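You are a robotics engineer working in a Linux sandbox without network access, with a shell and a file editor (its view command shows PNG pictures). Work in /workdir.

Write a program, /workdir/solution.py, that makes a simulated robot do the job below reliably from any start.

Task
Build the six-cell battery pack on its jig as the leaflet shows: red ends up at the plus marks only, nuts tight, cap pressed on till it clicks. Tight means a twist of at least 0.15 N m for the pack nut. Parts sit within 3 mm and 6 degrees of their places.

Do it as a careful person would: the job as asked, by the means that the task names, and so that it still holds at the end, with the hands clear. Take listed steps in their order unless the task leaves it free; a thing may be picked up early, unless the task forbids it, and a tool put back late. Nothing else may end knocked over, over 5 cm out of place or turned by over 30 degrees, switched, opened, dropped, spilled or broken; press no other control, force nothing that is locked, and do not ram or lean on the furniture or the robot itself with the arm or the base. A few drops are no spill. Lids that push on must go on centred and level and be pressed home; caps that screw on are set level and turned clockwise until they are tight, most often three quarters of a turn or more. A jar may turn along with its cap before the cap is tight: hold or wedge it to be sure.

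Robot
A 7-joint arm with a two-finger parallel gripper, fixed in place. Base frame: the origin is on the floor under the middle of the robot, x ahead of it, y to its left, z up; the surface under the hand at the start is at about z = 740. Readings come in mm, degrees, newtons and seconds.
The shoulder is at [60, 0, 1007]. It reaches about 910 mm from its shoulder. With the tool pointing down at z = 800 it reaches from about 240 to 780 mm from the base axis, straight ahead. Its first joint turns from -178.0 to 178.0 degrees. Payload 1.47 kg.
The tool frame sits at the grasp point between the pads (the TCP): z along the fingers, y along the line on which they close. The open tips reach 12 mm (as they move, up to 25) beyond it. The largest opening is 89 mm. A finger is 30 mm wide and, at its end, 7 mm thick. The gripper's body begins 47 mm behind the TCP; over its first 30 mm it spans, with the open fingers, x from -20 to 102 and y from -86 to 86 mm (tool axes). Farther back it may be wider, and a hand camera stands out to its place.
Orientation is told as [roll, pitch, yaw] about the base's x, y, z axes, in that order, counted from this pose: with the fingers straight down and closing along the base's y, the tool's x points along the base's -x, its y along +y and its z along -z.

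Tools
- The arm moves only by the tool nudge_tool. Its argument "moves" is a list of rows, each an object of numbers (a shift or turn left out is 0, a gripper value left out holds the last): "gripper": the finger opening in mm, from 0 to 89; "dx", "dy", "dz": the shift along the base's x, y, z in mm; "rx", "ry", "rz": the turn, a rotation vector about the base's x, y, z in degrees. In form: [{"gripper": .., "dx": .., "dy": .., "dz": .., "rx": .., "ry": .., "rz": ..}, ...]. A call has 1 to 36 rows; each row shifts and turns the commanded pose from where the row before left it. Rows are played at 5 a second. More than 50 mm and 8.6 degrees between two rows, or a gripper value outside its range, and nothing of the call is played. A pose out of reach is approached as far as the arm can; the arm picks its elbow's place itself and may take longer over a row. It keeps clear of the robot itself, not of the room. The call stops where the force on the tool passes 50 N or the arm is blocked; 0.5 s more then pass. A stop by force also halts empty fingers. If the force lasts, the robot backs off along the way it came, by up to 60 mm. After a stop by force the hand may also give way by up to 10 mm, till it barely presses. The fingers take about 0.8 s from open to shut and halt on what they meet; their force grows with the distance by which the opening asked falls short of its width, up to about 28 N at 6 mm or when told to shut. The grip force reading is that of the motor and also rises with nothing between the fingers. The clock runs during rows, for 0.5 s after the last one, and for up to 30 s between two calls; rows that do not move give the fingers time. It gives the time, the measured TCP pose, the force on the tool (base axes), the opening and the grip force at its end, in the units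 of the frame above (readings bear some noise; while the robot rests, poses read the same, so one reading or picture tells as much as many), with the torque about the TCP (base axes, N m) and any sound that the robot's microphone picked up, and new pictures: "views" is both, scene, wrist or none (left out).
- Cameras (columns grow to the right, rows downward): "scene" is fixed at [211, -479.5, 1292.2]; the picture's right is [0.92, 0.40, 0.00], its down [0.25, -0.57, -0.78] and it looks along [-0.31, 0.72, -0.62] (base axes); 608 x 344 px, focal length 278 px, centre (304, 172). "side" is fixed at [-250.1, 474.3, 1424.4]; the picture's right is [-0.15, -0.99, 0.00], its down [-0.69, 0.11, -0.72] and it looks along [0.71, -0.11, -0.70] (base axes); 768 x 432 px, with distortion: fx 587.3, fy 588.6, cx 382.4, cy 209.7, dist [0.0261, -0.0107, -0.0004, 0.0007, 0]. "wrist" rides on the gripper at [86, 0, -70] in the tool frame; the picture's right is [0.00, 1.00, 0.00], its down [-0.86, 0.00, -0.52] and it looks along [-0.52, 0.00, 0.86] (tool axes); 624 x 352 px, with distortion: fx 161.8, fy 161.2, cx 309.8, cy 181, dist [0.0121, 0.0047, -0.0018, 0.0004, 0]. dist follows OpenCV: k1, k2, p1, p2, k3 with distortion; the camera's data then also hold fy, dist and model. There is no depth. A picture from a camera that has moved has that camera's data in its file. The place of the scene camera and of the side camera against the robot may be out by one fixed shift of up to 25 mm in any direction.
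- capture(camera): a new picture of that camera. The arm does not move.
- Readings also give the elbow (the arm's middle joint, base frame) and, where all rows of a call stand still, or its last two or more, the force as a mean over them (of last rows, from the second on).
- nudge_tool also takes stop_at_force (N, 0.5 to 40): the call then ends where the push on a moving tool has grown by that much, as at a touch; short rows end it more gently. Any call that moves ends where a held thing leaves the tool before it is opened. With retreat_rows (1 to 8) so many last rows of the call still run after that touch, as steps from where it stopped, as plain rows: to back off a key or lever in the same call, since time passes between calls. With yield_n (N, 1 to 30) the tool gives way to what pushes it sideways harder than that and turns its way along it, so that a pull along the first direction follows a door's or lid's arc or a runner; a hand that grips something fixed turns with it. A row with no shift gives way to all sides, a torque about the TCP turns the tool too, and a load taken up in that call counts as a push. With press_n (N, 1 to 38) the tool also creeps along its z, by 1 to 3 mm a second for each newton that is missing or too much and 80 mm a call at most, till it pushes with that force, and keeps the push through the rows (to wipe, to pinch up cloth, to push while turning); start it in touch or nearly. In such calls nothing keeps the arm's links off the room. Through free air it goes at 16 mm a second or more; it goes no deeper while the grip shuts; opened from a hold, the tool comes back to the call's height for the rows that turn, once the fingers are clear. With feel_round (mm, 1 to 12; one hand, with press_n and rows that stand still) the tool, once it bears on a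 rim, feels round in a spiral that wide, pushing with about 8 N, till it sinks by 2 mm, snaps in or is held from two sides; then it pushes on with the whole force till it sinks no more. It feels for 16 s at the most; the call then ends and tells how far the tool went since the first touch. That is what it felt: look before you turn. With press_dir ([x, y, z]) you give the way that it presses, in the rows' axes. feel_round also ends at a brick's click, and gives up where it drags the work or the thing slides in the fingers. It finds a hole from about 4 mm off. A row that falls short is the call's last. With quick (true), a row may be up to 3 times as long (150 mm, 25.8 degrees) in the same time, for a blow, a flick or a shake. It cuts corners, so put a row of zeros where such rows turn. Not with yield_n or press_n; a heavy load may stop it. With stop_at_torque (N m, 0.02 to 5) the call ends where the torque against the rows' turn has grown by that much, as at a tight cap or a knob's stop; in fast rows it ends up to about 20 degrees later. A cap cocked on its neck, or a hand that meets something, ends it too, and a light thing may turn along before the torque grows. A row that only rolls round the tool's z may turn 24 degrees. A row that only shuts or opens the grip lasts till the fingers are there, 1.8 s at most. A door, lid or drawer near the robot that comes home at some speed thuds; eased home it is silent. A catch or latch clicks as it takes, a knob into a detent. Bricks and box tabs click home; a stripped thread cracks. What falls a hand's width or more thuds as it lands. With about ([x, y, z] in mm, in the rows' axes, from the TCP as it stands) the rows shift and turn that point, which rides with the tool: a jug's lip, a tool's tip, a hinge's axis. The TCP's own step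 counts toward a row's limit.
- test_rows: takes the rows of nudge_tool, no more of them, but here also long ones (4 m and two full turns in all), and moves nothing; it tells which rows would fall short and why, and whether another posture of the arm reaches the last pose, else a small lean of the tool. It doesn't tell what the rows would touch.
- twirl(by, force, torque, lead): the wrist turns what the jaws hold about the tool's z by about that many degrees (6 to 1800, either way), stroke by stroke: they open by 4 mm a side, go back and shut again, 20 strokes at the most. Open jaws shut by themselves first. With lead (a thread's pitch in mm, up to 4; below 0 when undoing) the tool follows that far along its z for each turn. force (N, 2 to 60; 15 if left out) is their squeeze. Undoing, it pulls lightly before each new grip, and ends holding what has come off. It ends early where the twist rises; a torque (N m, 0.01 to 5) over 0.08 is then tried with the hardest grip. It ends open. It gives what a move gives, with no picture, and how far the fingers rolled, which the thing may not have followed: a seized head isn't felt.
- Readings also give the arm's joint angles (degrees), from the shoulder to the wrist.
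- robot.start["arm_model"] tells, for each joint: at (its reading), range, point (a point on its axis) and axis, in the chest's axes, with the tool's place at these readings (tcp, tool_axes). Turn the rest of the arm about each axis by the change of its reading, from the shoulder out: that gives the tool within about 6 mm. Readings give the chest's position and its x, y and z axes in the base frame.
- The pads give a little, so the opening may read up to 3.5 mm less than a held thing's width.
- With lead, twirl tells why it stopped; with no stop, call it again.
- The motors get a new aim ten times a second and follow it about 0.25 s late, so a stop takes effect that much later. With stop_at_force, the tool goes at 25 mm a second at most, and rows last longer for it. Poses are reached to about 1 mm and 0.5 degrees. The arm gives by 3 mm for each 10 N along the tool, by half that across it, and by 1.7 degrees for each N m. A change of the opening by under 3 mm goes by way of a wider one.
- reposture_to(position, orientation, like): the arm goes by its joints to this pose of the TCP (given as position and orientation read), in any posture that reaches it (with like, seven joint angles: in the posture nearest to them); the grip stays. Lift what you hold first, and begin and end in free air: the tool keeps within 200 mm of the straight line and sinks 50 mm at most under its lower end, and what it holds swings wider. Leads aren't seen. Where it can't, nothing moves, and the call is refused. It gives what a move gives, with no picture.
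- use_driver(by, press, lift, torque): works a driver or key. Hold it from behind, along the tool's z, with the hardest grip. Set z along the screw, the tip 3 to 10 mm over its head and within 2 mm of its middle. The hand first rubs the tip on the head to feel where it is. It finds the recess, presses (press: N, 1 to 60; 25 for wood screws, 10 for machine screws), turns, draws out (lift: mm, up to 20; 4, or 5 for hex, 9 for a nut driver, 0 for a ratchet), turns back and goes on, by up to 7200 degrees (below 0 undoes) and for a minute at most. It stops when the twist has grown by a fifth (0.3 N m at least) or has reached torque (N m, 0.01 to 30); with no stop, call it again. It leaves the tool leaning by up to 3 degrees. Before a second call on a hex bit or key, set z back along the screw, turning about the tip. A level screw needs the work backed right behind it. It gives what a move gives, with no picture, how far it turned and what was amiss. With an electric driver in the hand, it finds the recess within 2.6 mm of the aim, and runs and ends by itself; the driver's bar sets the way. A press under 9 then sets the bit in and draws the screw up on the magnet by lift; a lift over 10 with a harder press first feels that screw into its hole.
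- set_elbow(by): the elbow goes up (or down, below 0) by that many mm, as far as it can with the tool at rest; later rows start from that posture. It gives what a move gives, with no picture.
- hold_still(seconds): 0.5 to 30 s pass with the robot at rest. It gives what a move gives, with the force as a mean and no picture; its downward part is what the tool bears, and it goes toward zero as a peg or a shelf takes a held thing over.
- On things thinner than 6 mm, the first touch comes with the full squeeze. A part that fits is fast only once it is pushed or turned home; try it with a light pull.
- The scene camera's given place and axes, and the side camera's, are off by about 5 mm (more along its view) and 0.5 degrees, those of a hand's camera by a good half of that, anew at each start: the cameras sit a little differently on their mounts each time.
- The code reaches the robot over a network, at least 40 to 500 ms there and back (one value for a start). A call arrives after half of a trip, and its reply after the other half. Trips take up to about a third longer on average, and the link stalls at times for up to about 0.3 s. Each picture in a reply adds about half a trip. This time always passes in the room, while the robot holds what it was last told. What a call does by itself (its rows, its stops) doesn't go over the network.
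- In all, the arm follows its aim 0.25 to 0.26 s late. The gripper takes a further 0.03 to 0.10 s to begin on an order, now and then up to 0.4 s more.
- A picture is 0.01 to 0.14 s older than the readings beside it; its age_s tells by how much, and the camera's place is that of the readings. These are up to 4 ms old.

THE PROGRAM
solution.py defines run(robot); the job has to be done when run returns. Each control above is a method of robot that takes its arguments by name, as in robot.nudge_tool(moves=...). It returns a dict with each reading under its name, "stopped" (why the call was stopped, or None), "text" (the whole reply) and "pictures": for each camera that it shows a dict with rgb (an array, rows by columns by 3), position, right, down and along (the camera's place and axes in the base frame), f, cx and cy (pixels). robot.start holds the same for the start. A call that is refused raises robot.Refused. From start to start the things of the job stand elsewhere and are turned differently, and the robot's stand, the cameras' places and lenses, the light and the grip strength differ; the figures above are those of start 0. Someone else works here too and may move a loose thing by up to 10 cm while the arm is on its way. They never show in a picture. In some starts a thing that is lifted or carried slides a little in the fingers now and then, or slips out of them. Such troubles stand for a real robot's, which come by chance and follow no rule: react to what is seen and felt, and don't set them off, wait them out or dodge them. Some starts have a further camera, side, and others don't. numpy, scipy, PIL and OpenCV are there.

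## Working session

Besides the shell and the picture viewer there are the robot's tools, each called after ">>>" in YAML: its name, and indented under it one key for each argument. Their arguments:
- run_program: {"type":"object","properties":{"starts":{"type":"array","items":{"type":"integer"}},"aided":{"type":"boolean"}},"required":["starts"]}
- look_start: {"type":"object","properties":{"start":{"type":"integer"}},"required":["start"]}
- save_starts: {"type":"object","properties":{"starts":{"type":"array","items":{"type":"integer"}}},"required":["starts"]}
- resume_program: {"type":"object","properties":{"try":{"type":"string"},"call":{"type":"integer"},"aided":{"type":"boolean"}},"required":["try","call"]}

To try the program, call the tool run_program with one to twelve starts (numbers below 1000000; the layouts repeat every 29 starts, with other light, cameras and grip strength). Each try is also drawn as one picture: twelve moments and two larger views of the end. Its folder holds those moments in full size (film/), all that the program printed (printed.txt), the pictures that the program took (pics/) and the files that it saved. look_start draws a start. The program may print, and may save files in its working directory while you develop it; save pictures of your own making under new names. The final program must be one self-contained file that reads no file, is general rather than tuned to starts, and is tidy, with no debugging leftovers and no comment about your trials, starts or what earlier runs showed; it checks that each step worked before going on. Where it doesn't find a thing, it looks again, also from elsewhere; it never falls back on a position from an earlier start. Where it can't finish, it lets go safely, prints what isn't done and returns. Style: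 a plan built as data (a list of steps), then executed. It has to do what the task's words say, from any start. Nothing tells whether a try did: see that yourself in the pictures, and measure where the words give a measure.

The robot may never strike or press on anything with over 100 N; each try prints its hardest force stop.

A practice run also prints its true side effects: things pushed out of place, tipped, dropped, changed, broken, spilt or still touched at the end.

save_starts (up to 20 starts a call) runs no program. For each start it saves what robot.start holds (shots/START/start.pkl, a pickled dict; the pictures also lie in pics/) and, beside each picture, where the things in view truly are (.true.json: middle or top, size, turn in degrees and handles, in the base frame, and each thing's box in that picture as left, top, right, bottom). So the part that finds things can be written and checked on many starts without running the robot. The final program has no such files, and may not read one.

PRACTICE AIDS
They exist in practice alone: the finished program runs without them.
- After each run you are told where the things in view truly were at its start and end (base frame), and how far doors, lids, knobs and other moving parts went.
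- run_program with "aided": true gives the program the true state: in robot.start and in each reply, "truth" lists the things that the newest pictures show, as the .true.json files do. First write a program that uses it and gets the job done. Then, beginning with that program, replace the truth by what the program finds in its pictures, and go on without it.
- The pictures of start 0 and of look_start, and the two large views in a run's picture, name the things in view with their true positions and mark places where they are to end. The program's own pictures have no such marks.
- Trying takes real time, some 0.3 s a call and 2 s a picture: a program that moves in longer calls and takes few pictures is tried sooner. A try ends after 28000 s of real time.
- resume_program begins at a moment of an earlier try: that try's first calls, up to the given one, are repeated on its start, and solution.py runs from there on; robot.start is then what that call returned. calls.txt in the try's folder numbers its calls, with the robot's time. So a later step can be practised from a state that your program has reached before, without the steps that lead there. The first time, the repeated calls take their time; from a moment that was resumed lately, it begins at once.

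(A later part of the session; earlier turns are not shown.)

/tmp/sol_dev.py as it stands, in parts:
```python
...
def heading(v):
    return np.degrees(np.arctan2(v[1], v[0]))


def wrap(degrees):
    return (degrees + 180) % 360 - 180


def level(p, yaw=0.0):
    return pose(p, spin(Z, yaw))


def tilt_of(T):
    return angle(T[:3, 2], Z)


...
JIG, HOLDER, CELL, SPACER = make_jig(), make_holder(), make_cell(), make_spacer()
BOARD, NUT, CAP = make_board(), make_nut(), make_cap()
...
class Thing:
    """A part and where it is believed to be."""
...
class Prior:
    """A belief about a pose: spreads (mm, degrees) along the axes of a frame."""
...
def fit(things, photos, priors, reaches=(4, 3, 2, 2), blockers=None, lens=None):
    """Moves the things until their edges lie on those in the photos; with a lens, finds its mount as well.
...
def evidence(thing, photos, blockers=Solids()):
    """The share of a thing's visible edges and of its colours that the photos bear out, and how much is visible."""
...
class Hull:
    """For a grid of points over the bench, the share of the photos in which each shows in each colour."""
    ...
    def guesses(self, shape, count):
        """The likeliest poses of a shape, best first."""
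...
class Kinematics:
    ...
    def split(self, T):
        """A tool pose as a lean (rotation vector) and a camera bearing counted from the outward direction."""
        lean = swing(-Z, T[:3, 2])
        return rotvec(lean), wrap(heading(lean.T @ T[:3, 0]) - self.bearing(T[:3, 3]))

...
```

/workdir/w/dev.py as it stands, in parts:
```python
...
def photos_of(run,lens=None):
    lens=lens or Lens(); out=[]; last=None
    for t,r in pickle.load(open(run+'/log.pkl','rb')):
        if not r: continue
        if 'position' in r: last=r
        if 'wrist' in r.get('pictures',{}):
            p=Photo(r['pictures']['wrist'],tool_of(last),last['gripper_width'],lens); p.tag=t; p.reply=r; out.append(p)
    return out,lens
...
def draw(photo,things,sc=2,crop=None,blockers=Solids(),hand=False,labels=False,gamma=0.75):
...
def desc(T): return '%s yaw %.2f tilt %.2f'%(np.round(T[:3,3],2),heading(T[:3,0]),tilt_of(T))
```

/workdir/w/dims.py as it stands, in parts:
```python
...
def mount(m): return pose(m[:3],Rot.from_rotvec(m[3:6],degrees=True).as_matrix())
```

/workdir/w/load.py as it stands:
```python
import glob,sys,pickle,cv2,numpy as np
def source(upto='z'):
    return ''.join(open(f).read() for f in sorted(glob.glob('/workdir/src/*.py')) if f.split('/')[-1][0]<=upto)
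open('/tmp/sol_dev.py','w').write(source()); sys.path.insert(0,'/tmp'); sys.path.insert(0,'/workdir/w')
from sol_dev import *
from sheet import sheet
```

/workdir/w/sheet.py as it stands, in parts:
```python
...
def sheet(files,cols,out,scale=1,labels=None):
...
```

>>> run_program:
  starts: [2,11,12,14,17,26,27]
  aided: true

```text
start 2: the program ran to its end; ended at 25 s after 18 calls; force stops 0; side effects: none; picture: runs/016_start2/film.png
truly, at the start (base frame, mm): cell holder middle [468.0, 597.0, 783.0], turned 119.0 degrees; battery cell middle [277.0, 498.0, 780.0], turned -45.0 degrees; battery cell middle [281.0, 410.0, 775.0], turned 67.0 degrees; battery cell middle [246.0, 553.0, 775.0], turned -175.0 degrees; battery cell middle [351.0, 498.0, 780.0], turned -45.0 degrees; battery cell middle [213.0, 599.0, 775.0], turned 27.0 degrees; battery cell middle [387.0, 535.0, 780.0], turned -45.0 degrees; cell spacer middle [411.0, 326.0, 760.0], turned -45.0 degrees; contact board middle [391.0, 176.0, 748.0], turned -45.0 degrees; pack nut middle [566.0, 308.0, 748.0], turned 102.0 degrees; pack nut middle [624.0, 488.0, 746.0], turned 132.0 degrees; connector cap middle [523.0, 252.0, 748.0], turned -75.0 degrees; pack parts board middle [389.0, 304.0, 747.0], turned -45.0 degrees; cell stand middle [332.0, 516.0, 750.0], turned -45.0 degrees; nut board middle [595.0, 253.0, 747.0], turned -45.0 degrees
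truly, at the end (base frame, mm): cell holder middle [468.0, 597.0, 783.0], turned 119.0 degrees; battery cell middle [277.0, 498.0, 780.0], turned -45.0 degrees; battery cell middle [281.0, 410.0, 775.0], turned 67.0 degrees; battery cell middle [246.0, 553.0, 775.0], turned -175.0 degrees; battery cell middle [351.0, 498.0, 780.0], turned -45.0 degrees; battery cell middle [213.0, 599.0, 775.0], turned 27.0 degrees; battery cell middle [387.0, 535.0, 780.0], turned -45.0 degrees; cell spacer middle [411.0, 326.0, 760.0], turned -45.0 degrees; contact board middle [391.0, 176.0, 748.0], turned -45.0 degrees; pack nut middle [566.0, 308.0, 748.0], turned 102.0 degrees; pack nut middle [624.0, 488.0, 746.0], turned 132.0 degrees; connector cap middle [523.0, 252.0, 748.0], turned -75.0 degrees; pack parts board middle [389.0, 304.0, 747.0], turned -45.0 degrees; nut board middle [595.0, 253.0, 747.0], turned -45.0 degrees; cell stand middle [332.0, 516.0, 750.0], turned -45.0 degrees; battery pack leaflet middle [728.0, 616.0, 873.0], turned -44.0 degrees
0.9419799471470829 [481.34 396.36 739.21] yaw -45.23 tilt 0.01

start 11: the program ran to its end; ended at 38 s after 18 calls; force stops 0; side effects: none; picture: runs/016_start11/film.png
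truly, at the start (base frame, mm): cell holder middle [569.0, 3.0, 783.0], turned 85.0 degrees; battery cell middle [379.0, 159.0, 780.0], turned -71.0 degrees; battery cell middle [323.0, 117.0, 775.0], turned 139.0 degrees; battery cell middle [428.0, 175.0, 780.0], turned -71.0 degrees; battery cell middle [445.0, 126.0, 780.0], turned -71.0 degrees; battery cell middle [477.0, 192.0, 780.0], turned -71.0 degrees; battery cell middle [494.0, 143.0, 780.0], turned -71.0 degrees; cell spacer middle [298.0, -85.0, 760.0], turned -87.0 degrees; contact board middle [230.0, -22.0, 762.0], turned 91.0 degrees; pack nut middle [496.0, -59.0, 746.0], turned 112.0 degrees; pack nut middle [426.0, -86.0, 754.0], turned -48.0 degrees; connector cap middle [360.0, -168.0, 748.0], turned -100.0 degrees; nut board middle [400.0, -242.0, 747.0], turned -90.0 degrees; yellow propeller middle [420.0, -418.0, 750.0], turned -92.0 degrees; red propeller middle [485.0, -418.0, 750.0], turned -84.0 degrees; yellow motor arm middle [345.0, -418.0, 770.0], turned -90.0 degrees
truly, at the end (base frame, mm): cell holder middle [569.0, 3.0, 783.0], turned 85.0 degrees; battery cell middle [379.0, 159.0, 780.0], turned -71.0 degrees; battery cell middle [323.0, 117.0, 775.0], turned 139.0 degrees; battery cell middle [428.0, 175.0, 780.0], turned -71.0 degrees; battery cell middle [445.0, 126.0, 780.0], turned -71.0 degrees; battery cell middle [477.0, 192.0, 780.0], turned -71.0 degrees; battery cell middle [494.0, 143.0, 780.0], turned -71.0 degrees; cell spacer middle [298.0, -85.0, 760.0], turned -87.0 degrees; contact board middle [230.0, -22.0, 762.0], turned 91.0 degrees; pack nut middle [496.0, -59.0, 746.0], turned 112.0 degrees; pack nut middle [426.0, -86.0, 754.0], turned -48.0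 degrees; connector cap middle [360.0, -168.0, 748.0], turned -100.0 degrees; nut board middle [400.0, -242.0, 747.0], turned -90.0 degrees; pack parts board middle [267.0, -86.0, 747.0], turned -87.0 degrees; cell stand middle [436.0, 151.0, 750.0], turned -71.0 degrees; battery pack leaflet middle [744.0, -125.0, 873.0], turned -84.0 degrees
1.0861919172097967 [429.43 -60.54 738.87] yaw -90.05 tilt 0.03

start 12: the program ran to its end; ended at 25 s after 18 calls; force stops 0; side effects: none; picture: runs/016_start12/film.png
truly, at the start (base frame, mm): 
truly, at the end (base frame, mm): 
1.0621805323188442 [374.25 434.52 740.74] yaw -45.30 tilt 0.00

start 14: the program ran to its end; ended at 28 s after 18 calls; force stops 0; side effects: none; picture: runs/016_start14/film.png
truly, at the start (base frame, mm): cell holder middle [428.0, 518.0, 783.0], turned -41.0 degrees; battery cell middle [170.0, 534.0, 780.0], turned -43.0 degrees; battery cell middle [127.0, 473.0, 775.0], turned -87.0 degrees; battery cell middle [71.0, 520.0, 775.0], turned -116.0 degrees; battery cell middle [244.0, 536.0, 780.0], turned -43.0 degrees; battery cell middle [279.0, 720.0, 775.0], turned -28.0 degrees; battery cell middle [279.0, 574.0, 780.0], turned -43.0 degrees; cell spacer middle [309.0, 360.0, 760.0], turned -48.0 degrees; contact board middle [263.0, 319.0, 763.0], turned -48.0 degrees; pack nut middle [341.0, 404.0, 752.0], turned 59.0 degrees; pack nut middle [546.0, 449.0, 746.0], turned -36.0 degrees; connector cap middle [427.0, 288.0, 748.0], turned -105.0 degrees; pack parts board middle [286.0, 339.0, 747.0], turned -48.0 degrees; cell stand middle [225.0, 554.0, 750.0], turned -43.0 degrees
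truly, at the end (base frame, mm): cell holder middle [428.0, 518.0, 783.0], turned -41.0 degrees; battery cell middle [170.0, 534.0, 780.0], turned -43.0 degrees; battery cell middle [127.0, 473.0, 775.0], turned -87.0 degrees; battery cell middle [71.0, 520.0, 775.0], turned -116.0 degrees; battery cell middle [244.0, 536.0, 780.0], turned -43.0 degrees; battery cell middle [279.0, 720.0, 775.0], turned -28.0 degrees; battery cell middle [279.0, 574.0, 780.0], turned -43.0 degrees; cell spacer middle [309.0, 360.0, 760.0], turned -48.0 degrees; contact board middle [263.0, 319.0, 763.0], turned -48.0 degrees; pack nut middle [341.0, 404.0, 752.0], turned 59.0 degrees; pack nut middle [546.0, 449.0, 746.0], turned -36.0 degrees; connector cap middle [427.0, 288.0, 748.0], turned -105.0 degrees; pack parts board middle [286.0, 339.0, 747.0], turned -48.0 degrees; nut board middle [489.0, 288.0, 747.0], turned -45.0 degrees; cell stand middle [225.0, 554.0, 750.0], turned -43.0 degrees; battery pack leaflet middle [634.0, 596.0, 873.0], turned -38.0 degrees
0.8029983017624331 [375.65 427.12 739.84] yaw -45.27 tilt 0.01

start 17: the program ran to its end; ended at 25 s after 18 calls; force stops 0; side effects: none; picture: runs/016_start17/film.png
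truly, at the start (base frame, mm): cell holder middle [562.0, 479.0, 783.0], turned -40.0 degrees; battery cell middle [313.0, 462.0, 780.0], turned -45.0 degrees; battery cell middle [295.0, 331.0, 775.0], turned -52.0 degrees; battery cell middle [415.0, 604.0, 775.0], turned 38.0 degrees; battery cell middle [386.0, 462.0, 780.0], turned -45.0 degrees; battery cell middle [468.0, 556.0, 775.0], turned 135.0 degrees; battery cell middle [423.0, 499.0, 780.0], turned -45.0 degrees; cell spacer middle [456.0, 290.0, 760.0], turned -44.0 degrees; contact board middle [456.0, 207.0, 762.0], turned 132.0 degrees; pack nut middle [656.0, 326.0, 746.0], turned -133.0 degrees; pack nut middle [774.0, 399.0, 746.0], turned 120.0 degrees; connector cap middle [574.0, 101.0, 748.0], turned -139.0 degrees; black plug middle [230.0, 598.0, 747.0], turned -45.0 degrees; yellow plug middle [208.0, 647.0, 747.0], turned -45.0 degrees
truly, at the end (base frame, mm): cell holder middle [562.0, 479.0, 783.0], turned -40.0 degrees; battery cell middle [313.0, 462.0, 780.0], turned -45.0 degrees; battery cell middle [295.0, 331.0, 775.0], turned -52.0 degrees; battery cell middle [415.0, 604.0, 775.0], turned 38.0 degrees; battery cell middle [386.0, 462.0, 780.0], turned -45.0 degrees; battery cell middle [468.0, 556.0, 775.0], turned 135.0 degrees; battery cell middle [423.0, 499.0, 780.0], turned -45.0 degrees; cell spacer middle [456.0, 290.0, 760.0], turned -44.0 degrees; contact board middle [456.0, 207.0, 762.0], turned 132.0 degrees; pack nut middle [656.0, 326.0, 746.0], turned -133.0 degrees; pack nut middle [774.0, 399.0, 746.0], turned 120.0 degrees; connector cap middle [574.0, 101.0, 748.0], turned -139.0 degrees; pack parts board middle [435.0, 267.0, 747.0], turned -44.0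 degrees; nut board middle [631.0, 218.0, 747.0], turned -45.0 degrees; cell stand middle [368.0, 481.0, 750.0], turned -45.0 degrees; battery pack leaflet middle [631.0, 663.0, 873.0], turned -43.0 degrees
0.8963686160128161 [520.35 365.85 740.03] yaw -44.90 tilt 0.01

start 26: the program ran to its end; ended at 25 s after 18 calls; force stops 0; side effects: none; picture: runs/016_start26/film.png
truly, at the start (base frame, mm): 
truly, at the end (base frame, mm): 
0.7912603326431928 [512.96 366.75 739.78] yaw -45.31 tilt 0.01

start 27: the program ran to its end; ended at 31 s after 18 calls; force stops 0; side effects: none; picture: runs/016_start27/film.png
truly, at the start (base frame, mm): 
truly, at the end (base frame, mm): 
0.8634797587945113 [485.55 328.8  740.19] yaw -45.04 tilt 0.00
```

```bash
cd /workdir/w; python3 - <<'E'
from dev import *
P,_=photos_of('../runs/015_start5')
sheet([draw(p,[],1) for p in P[1:]],2,'a.png',1.3)
E
```

```text
(no output)
```

View /workdir/w/a.png

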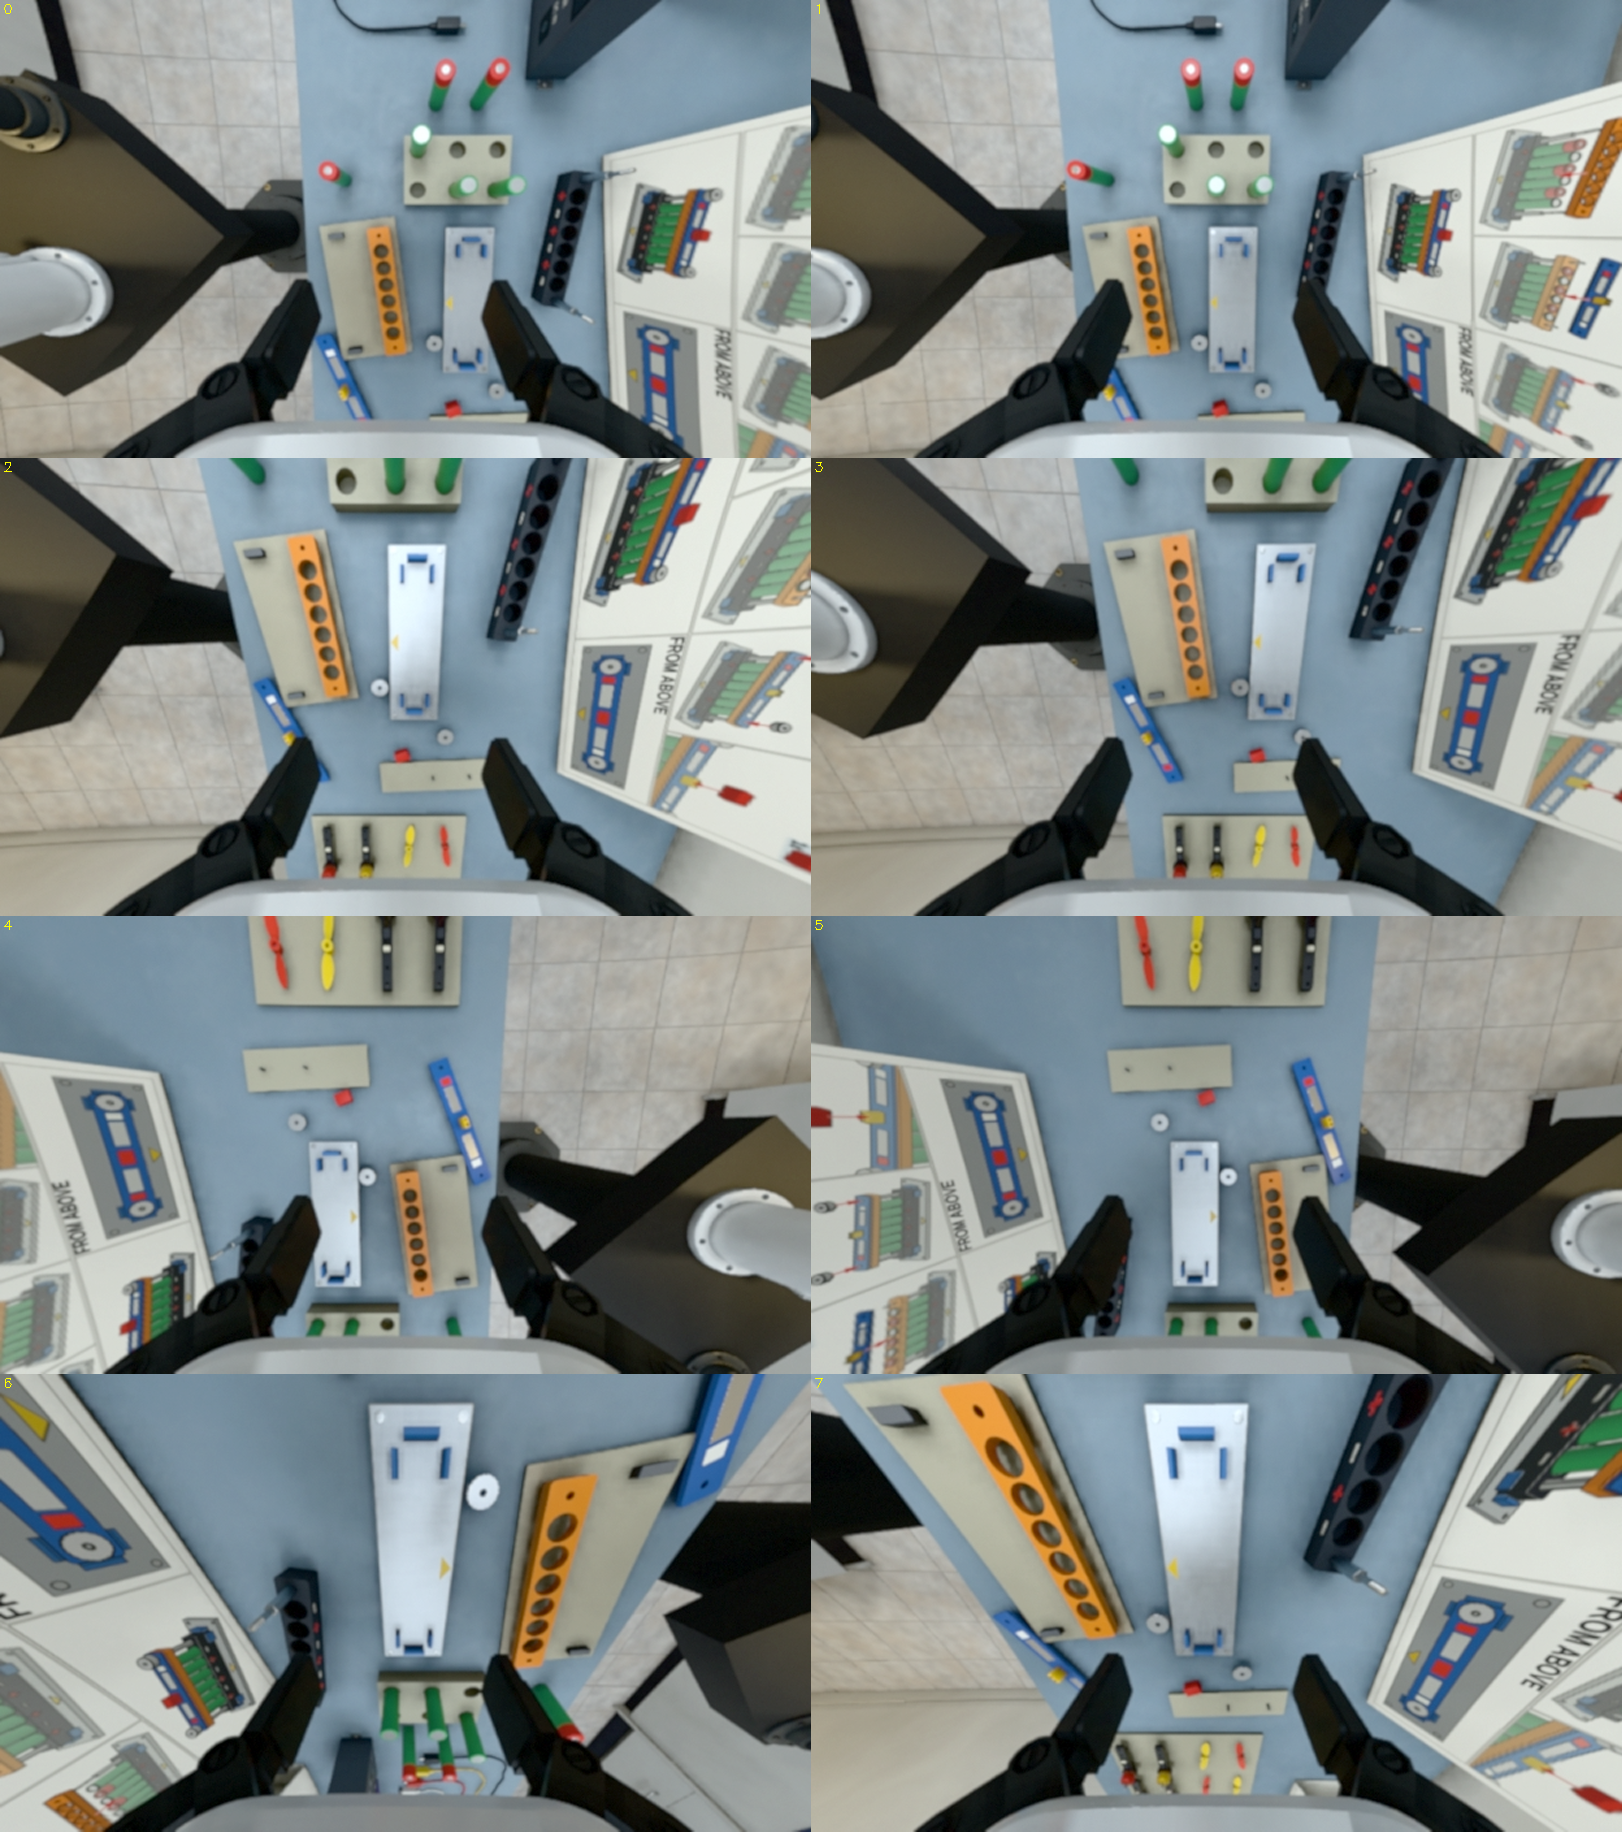

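```bash
cd /workdir/w; cat >> dev.py <<'E'
NAMES={'cell holder':'holder','battery cell':'cell','cell spacer':'spacer','contact board':'board','pack nut':'nut','connector cap':'cap','cell stand':'stand','nut board':'nut tray','pack parts board':'tray'}
def truth_of(P):
    T={}
    for p in P:
        for t in p.reply.get('truth',[]):
            if t['name'] in NAMES: T[(t['name'],tuple(np.round(np.array(t['centre'])/4)))]=t
    return list(T.values())
def versus(th,TR):
    c=[t for t in TR if NAMES[t['name']]==th.shape.name]
    if not c: return '?'
    t=min(c,key=lambda t:np.linalg.norm(th.middle-t['centre'])); d=th.middle-t['centre']
    if np.linalg.norm(d)>15: return 'FALSE'
    return 'd%s dyaw %.0f tilt %.0f/%d'%(np.round(d,1),wrap(heading(th.T[:3,0])-t['yaw']),tilt_of(th.T),t['tilt'])
def find_jig0(P):
    H=Hull(P,(400,100),520,4,20); out=[]
    for sc,T in H.guesses(JIG,4):
        yaw=heading(T[:3,0])+(180 if T[:2,1]@T[:2,3]<0 else 0)
        j=Thing(JIG,level(np.r_[T[:2,3],740],yaw)); fit([j],P,[Prior(j.T,(8,8,1),(.1,.1,5))],(4,3,2,2)); e=evidence(j,P); out.append((e[0]+0.3*e[1],j))
    return max(out,key=lambda o:o[0])[1]
E
cat > t2.py <<'E'
from dev import *
import time
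for run in sorted(glob.glob('../runs/01[56]_*')):
    if len(sys.argv)>1 and run.split('start')[1] not in sys.argv[1:]: continue
    P,lens=photos_of(run); TR=truth_of(P); jig=find_jig0(P[-4:]); t=time.time()
    fit([jig],P,[Prior(jig.T,(8,8,1),(.1,.1,5))],(6,5,4,3,2,2),lens=lens)
    H=Hull(P,jig.T[:3,3],400,4); print('==',run,desc(jig.T),lens.mount[:3,3].round(1),len(TR),'%.1fs'%(time.time()-t))
    for shape,n in ((HOLDER,1),(SPACER,1),(BOARD,1),(CELL,6),(CAP,1),(NUT,2)):
        t=time.time(); out=[]
        for sc,T in H.guesses(shape,n+(8 if shape is NUT else 4)):
            th=Thing(shape,T); fit([th],P,[Prior(T,4,8)],(4,3,2,2)); e=evidence(th,P); out.append((e[0],sc,e,th))
        out.sort(key=lambda o:-o[0]*max(o[1],0.01)**.5)
        print(' ',shape.name,'%.1fs'%(time.time()-t),' | '.join('%.2f %.2f %.2f %s'%(sc,e[0],e[1],versus(th,TR)) for _,sc,e,th in (out[:n+1] if n<6 else out[4:7])))
E
python3 t2.py
```

```text
== ../runs/015_start19 [426.09 -60.   741.76] yaw -89.90 tilt 0.08 [-2.2  0.7  1.3] 15 1.9s
  holder 1.0s 0.83 0.57 0.99 d[-2.9 -0.2  4.9] dyaw 179 tilt 5/0 | 0.59 0.22 0.71 d[ 6.3 -0.3 11.2] dyaw 167 tilt 10/0
  spacer 0.7s 0.99 0.91 1.00 d[ 1.5 -0.4  2.3] dyaw 180 tilt 0/0 | 0.48 0.31 0.64 d[13.8 -2.   3.1] dyaw 168 tilt 3/0
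  board 0.7s 1.43 0.83 0.90 d[ 1.2 -0.5  2.5] dyaw -0 tilt 12/12 | 0.75 0.43 0.52 FALSE
  cell 0.9s 0.52 0.45 0.38 FALSE | 0.50 0.44 0.35 FALSE | 0.49 0.35 0.33 FALSE
  cap 0.3s 0.86 0.59 0.98 d[2.8 1.6 4.5] dyaw 3 tilt 16/0 | 0.61 0.63 0.94 FALSE
  nut 0.8s 1.40 0.88 0.89 d[ 1.3 -0.7  1.7] dyaw -118 tilt 14/14 | 1.29 0.51 1.00 FALSE | 1.29 0.36 1.00 FALSE
== ../runs/015_start24 [483.98 259.17 740.55] yaw -45.00 tilt 0.05 [0.4 4.6 3.1] 15 2.2s
  holder 0.9s 0.86 0.53 0.95 d[-4.4 -0.7  5.7] dyaw -0 tilt 5/0 | 0.66 0.37 0.75 d[5.9 3.3 0.4] dyaw -6 tilt 3/0
  spacer 0.8s 0.97 0.89 1.00 d[-1.   1.3  1.3] dyaw -180 tilt 1/0 | 0.56 0.45 0.80 FALSE
  board 0.7s 1.44 0.75 0.85 d[-0.6  0.9  0.2] dyaw -0 tilt 2/0 | 0.71 0.43 0.41 FALSE
  cell 1.1s 0.51 0.39 0.39 FALSE | 0.55 0.36 0.52 FALSE | 0.47 0.38 0.50 FALSE
  cap 0.3s 0.86 0.57 0.80 d[-0.3  1.6  0.9] dyaw -179 tilt 20/0 | 0.54 0.63 0.99 FALSE
  nut 0.8s 1.63 0.72 0.99 d[0.  0.6 0.5] dyaw -123 tilt 5/0 | 1.41 0.70 0.99 d[0.6 1.5 0.2] dyaw -109 tilt 3/0 | 1.32 0.47 0.98 FALSE
== ../runs/015_start5 [485.31 400.32 741.17] yaw -45.07 tilt 0.03 [ 0.7 -0.2  0.6] 15 1.9s
  holder 0.9s 0.78 0.73 1.00 d[0.9 0.4 3.5] dyaw 180 tilt 0/0 | 0.77 0.35 0.86 FALSE
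  spacer 0.7s 0.96 0.82 1.00 d[0.7 1.  2.3] dyaw 180 tilt 0/0 | 0.53 0.52 0.76 FALSE
  board 0.7s 1.34 0.73 0.89 d[0.1 1.6 1. ] dyaw 0 tilt 11/13 | 0.49 0.18 0.37 FALSE
  cell 0.9s 0.52 0.35 0.41 FALSE | 0.56 0.33 0.42 FALSE | 0.49 0.34 0.45 FALSE
  cap 0.3s 0.74 0.58 0.95 d[0.1 0.9 1.6] dyaw 174 tilt 11/90 | 0.59 0.60 0.88 FALSE
  nut 0.8s 1.74 0.87 1.00 d[1.3 0.7 2.1] dyaw -123 tilt 2/0 | 1.66 0.85 1.00 d[1.3 0.6 2.1] dyaw -166 tilt 2/0 | 1.27 0.46 0.97 FALSE
== ../runs/016_start11 [425.56 -59.29 739.45] yaw -89.90 tilt 0.05 [ 0.5 -2.3 -3.8] 15 1.8s
  holder 0.8s 0.68 0.77 0.98 d[-0.6  0.7  2.3] dyaw 0 tilt 1/0 | 0.82 0.21 0.96 FALSE
  spacer 0.7s 0.98 0.88 1.00 d[0.3 0.7 0.4] dyaw -180 tilt 0/0 | 0.54 0.54 0.76 FALSE
  board 0.8s 1.41 0.84 0.91 d[0.9 0.3 0.3] dyaw 0 tilt 5/5 | 0.52 0.25 0.83 FALSE
  cell 1.0s 0.54 0.37 0.43 FALSE | 0.54 0.37 0.56 FALSE | 0.51 0.35 0.39 FALSE
  cap 0.4s 0.83 0.74 0.90 d[ 0.6  0.6 -0.2] dyaw -180 tilt 1/0 | 0.62 0.63 0.93 FALSE
  nut 0.8s 1.78 0.92 1.00 d[0.6 0.2 0.6] dyaw -116 tilt 2/0 | 1.09 0.64 1.00 d[0.6 0.2 0.6] dyaw 52 tilt 4/0 | 0.96 0.45 0.21 FALSE
== ../runs/016_start12 [378.11 433.59 740.41] yaw -45.02 tilt 0.05 [-1.4  2.   3.3] 0 1.9s
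  holder 0.8s 0.82 0.66 0.97 ? | 0.61 0.21 0.73 ?
  spacer 0.5s 0.94 0.91 1.00 ? | 0.45 0.36 0.74 ?
  board 0.7s 1.47 0.89 0.98 ? | 0.73 0.36 0.44 ?
  cell 0.9s 0.54 0.39 0.35 ? | 0.52 0.39 0.26 ? | 0.54 0.38 0.52 ?
  cap 0.3s 0.85 0.58 0.94 ? | 0.59 0.64 0.86 ?
  nut 0.7s 1.75 0.89 0.99 ? | 1.29 0.44 0.38 ? | 1.35 0.42 1.00 ?
== ../runs/016_start14 [377.61 434.86 740.39] yaw -45.00 tilt 0.04 [ 2.8  0.5 -2. ] 15 2.0s
  holder 0.9s 0.83 0.74 0.95 d[-0.3 -0.3  1.8] dyaw -180 tilt 0/0 | 0.35 0.26 0.19 FALSE
  spacer 0.7s 0.95 0.84 1.00 d[-0.8 -0.4  1.2] dyaw 180 tilt 0/0 | 0.45 0.37 0.71 FALSE
  board 0.7s 1.41 0.85 0.90 d[-1.  -0.4  1.5] dyaw -0 tilt 1/0 | 0.48 0.49 0.90 FALSE
  cell 0.8s 0.63 0.57 0.33 d[-1.   0.2  0.1] dyaw 53 tilt 3/180 | 0.56 0.58 0.34 d[-1.5  0.3  0.5] dyaw 47 tilt 3/180 | 0.84 0.35 0.44 FALSE
  cap 0.3s 0.80 0.63 0.90 d[-0.9  0.8  1.7] dyaw -180 tilt 4/0 | 0.61 0.64 0.91 FALSE
  nut 0.8s 1.71 0.75 0.99 d[-0.2  0.4  1.3] dyaw 26 tilt 2/0 | 1.22 0.48 1.00 FALSE | 1.16 0.40 0.99 FALSE
== ../runs/016_start17 [520.6  364.96 740.71] yaw -44.97 tilt 0.01 [0.4 0.1 0.2] 15 1.8s
  holder 0.8s 0.78 0.70 0.95 d[0.4 0.1 2.8] dyaw 180 tilt 2/0 | 0.47 0.25 0.75 FALSE
  spacer 0.6s 0.97 0.89 0.99 d[0.8 0.5 1.6] dyaw -180 tilt 1/0 | 0.55 0.58 0.74 FALSE
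  board 0.7s 1.38 0.83 0.87 d[1.  0.5 0.8] dyaw 0 tilt 4/4 | 0.48 0.32 0.50 FALSE
  cell 0.8s 0.79 0.36 0.39 FALSE | 0.55 0.41 0.43 FALSE | 0.54 0.39 0.46 FALSE
  cap 0.3s 0.88 0.65 0.98 d[1.  1.  1.3] dyaw 173 tilt 9/0 | 0.61 0.65 0.90 FALSE
  nut 0.8s 1.73 0.86 0.92 d[1.6 0.7 1.8] dyaw 124 tilt 5/0 | 1.65 0.70 0.88 d[1.3 1.6 1.7] dyaw -121 tilt 5/0 | 1.30 0.45 0.98 FALSE
== ../runs/016_start2 [484.98 399.35 739.84] yaw -45.09 tilt 0.02 [ 0.4  2.2 -1.2] 15 1.8s
  holder 0.8s 0.83 0.76 0.98 d[ 1.1 -0.6  2.2] dyaw -0 tilt 0/0 | 0.81 0.32 0.98 FALSE
  spacer 0.7s 0.98 0.87 1.00 d[ 0.2 -0.2  0.8] dyaw 180 tilt 1/0 | 0.56 0.43 0.85 FALSE
  board 0.6s 1.42 0.72 0.90 d[0.5 0.1 0.4] dyaw 0 tilt 3/0 | 0.50 0.43 0.90 FALSE
  cell 0.8s 0.75 0.34 0.34 FALSE | 0.57 0.36 0.52 FALSE | 0.50 0.36 0.59 FALSE
  cap 0.3s 0.83 0.67 0.89 d[ 0.  -0.3 -0.3] dyaw 180 tilt 5/0 | 0.56 0.61 0.91 FALSE
  nut 0.7s 1.71 0.74 1.00 d[0.8 0.  0.5] dyaw -133 tilt 2/0 | 1.43 0.77 1.00 d[ 0.7 -1.1 -0.2] dyaw -104 tilt 12/17 | 0.98 0.53 0.54 FALSE
== ../runs/016_start26 [519.15 364.46 739.29] yaw -44.95 tilt 0.09 [-1.1  1.4 -2. ] 0 1.7s
  holder 0.7s 0.75 0.74 0.95 ? | 0.73 0.41 0.92 ?
  spacer 0.5s 0.97 0.90 1.00 ? | 0.48 0.41 0.77 ?
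  board 0.8s 1.52 0.87 0.93 ? | 0.74 0.36 0.53 ?
  cell 0.9s 0.49 0.35 0.21 ? | 0.44 0.36 0.27 ? | 0.50 0.33 0.36 ?
  cap 0.3s 0.89 0.59 0.97 ? | 0.68 0.62 0.90 ?
  nut 0.7s 1.63 0.84 0.99 ? | 1.68 0.82 0.97 ? | 1.28 0.49 0.90 ?
== ../runs/016_start27 [484.75 328.77 740.75] yaw -44.97 tilt 0.02 [2.4 0.  2.1] 0 1.7s
  holder 0.7s 0.88 0.61 0.96 ? | 0.56 0.22 0.89 ?
  spacer 0.6s 0.98 0.87 1.00 ? | 0.54 0.42 0.86 ?
  board 0.6s 1.49 0.76 0.96 ? | 0.55 0.28 0.57 ?
  cell 0.9s 0.49 0.42 0.42 ? | 0.54 0.38 0.50 ? | 0.50 0.36 0.37 ?
  cap 0.3s 0.87 0.52 0.84 ? | 0.62 0.61 0.98 ?
  nut 0.8s 1.67 0.83 1.00 ? | 1.65 0.81 1.00 ? | 1.51 0.77 1.00 ?
```

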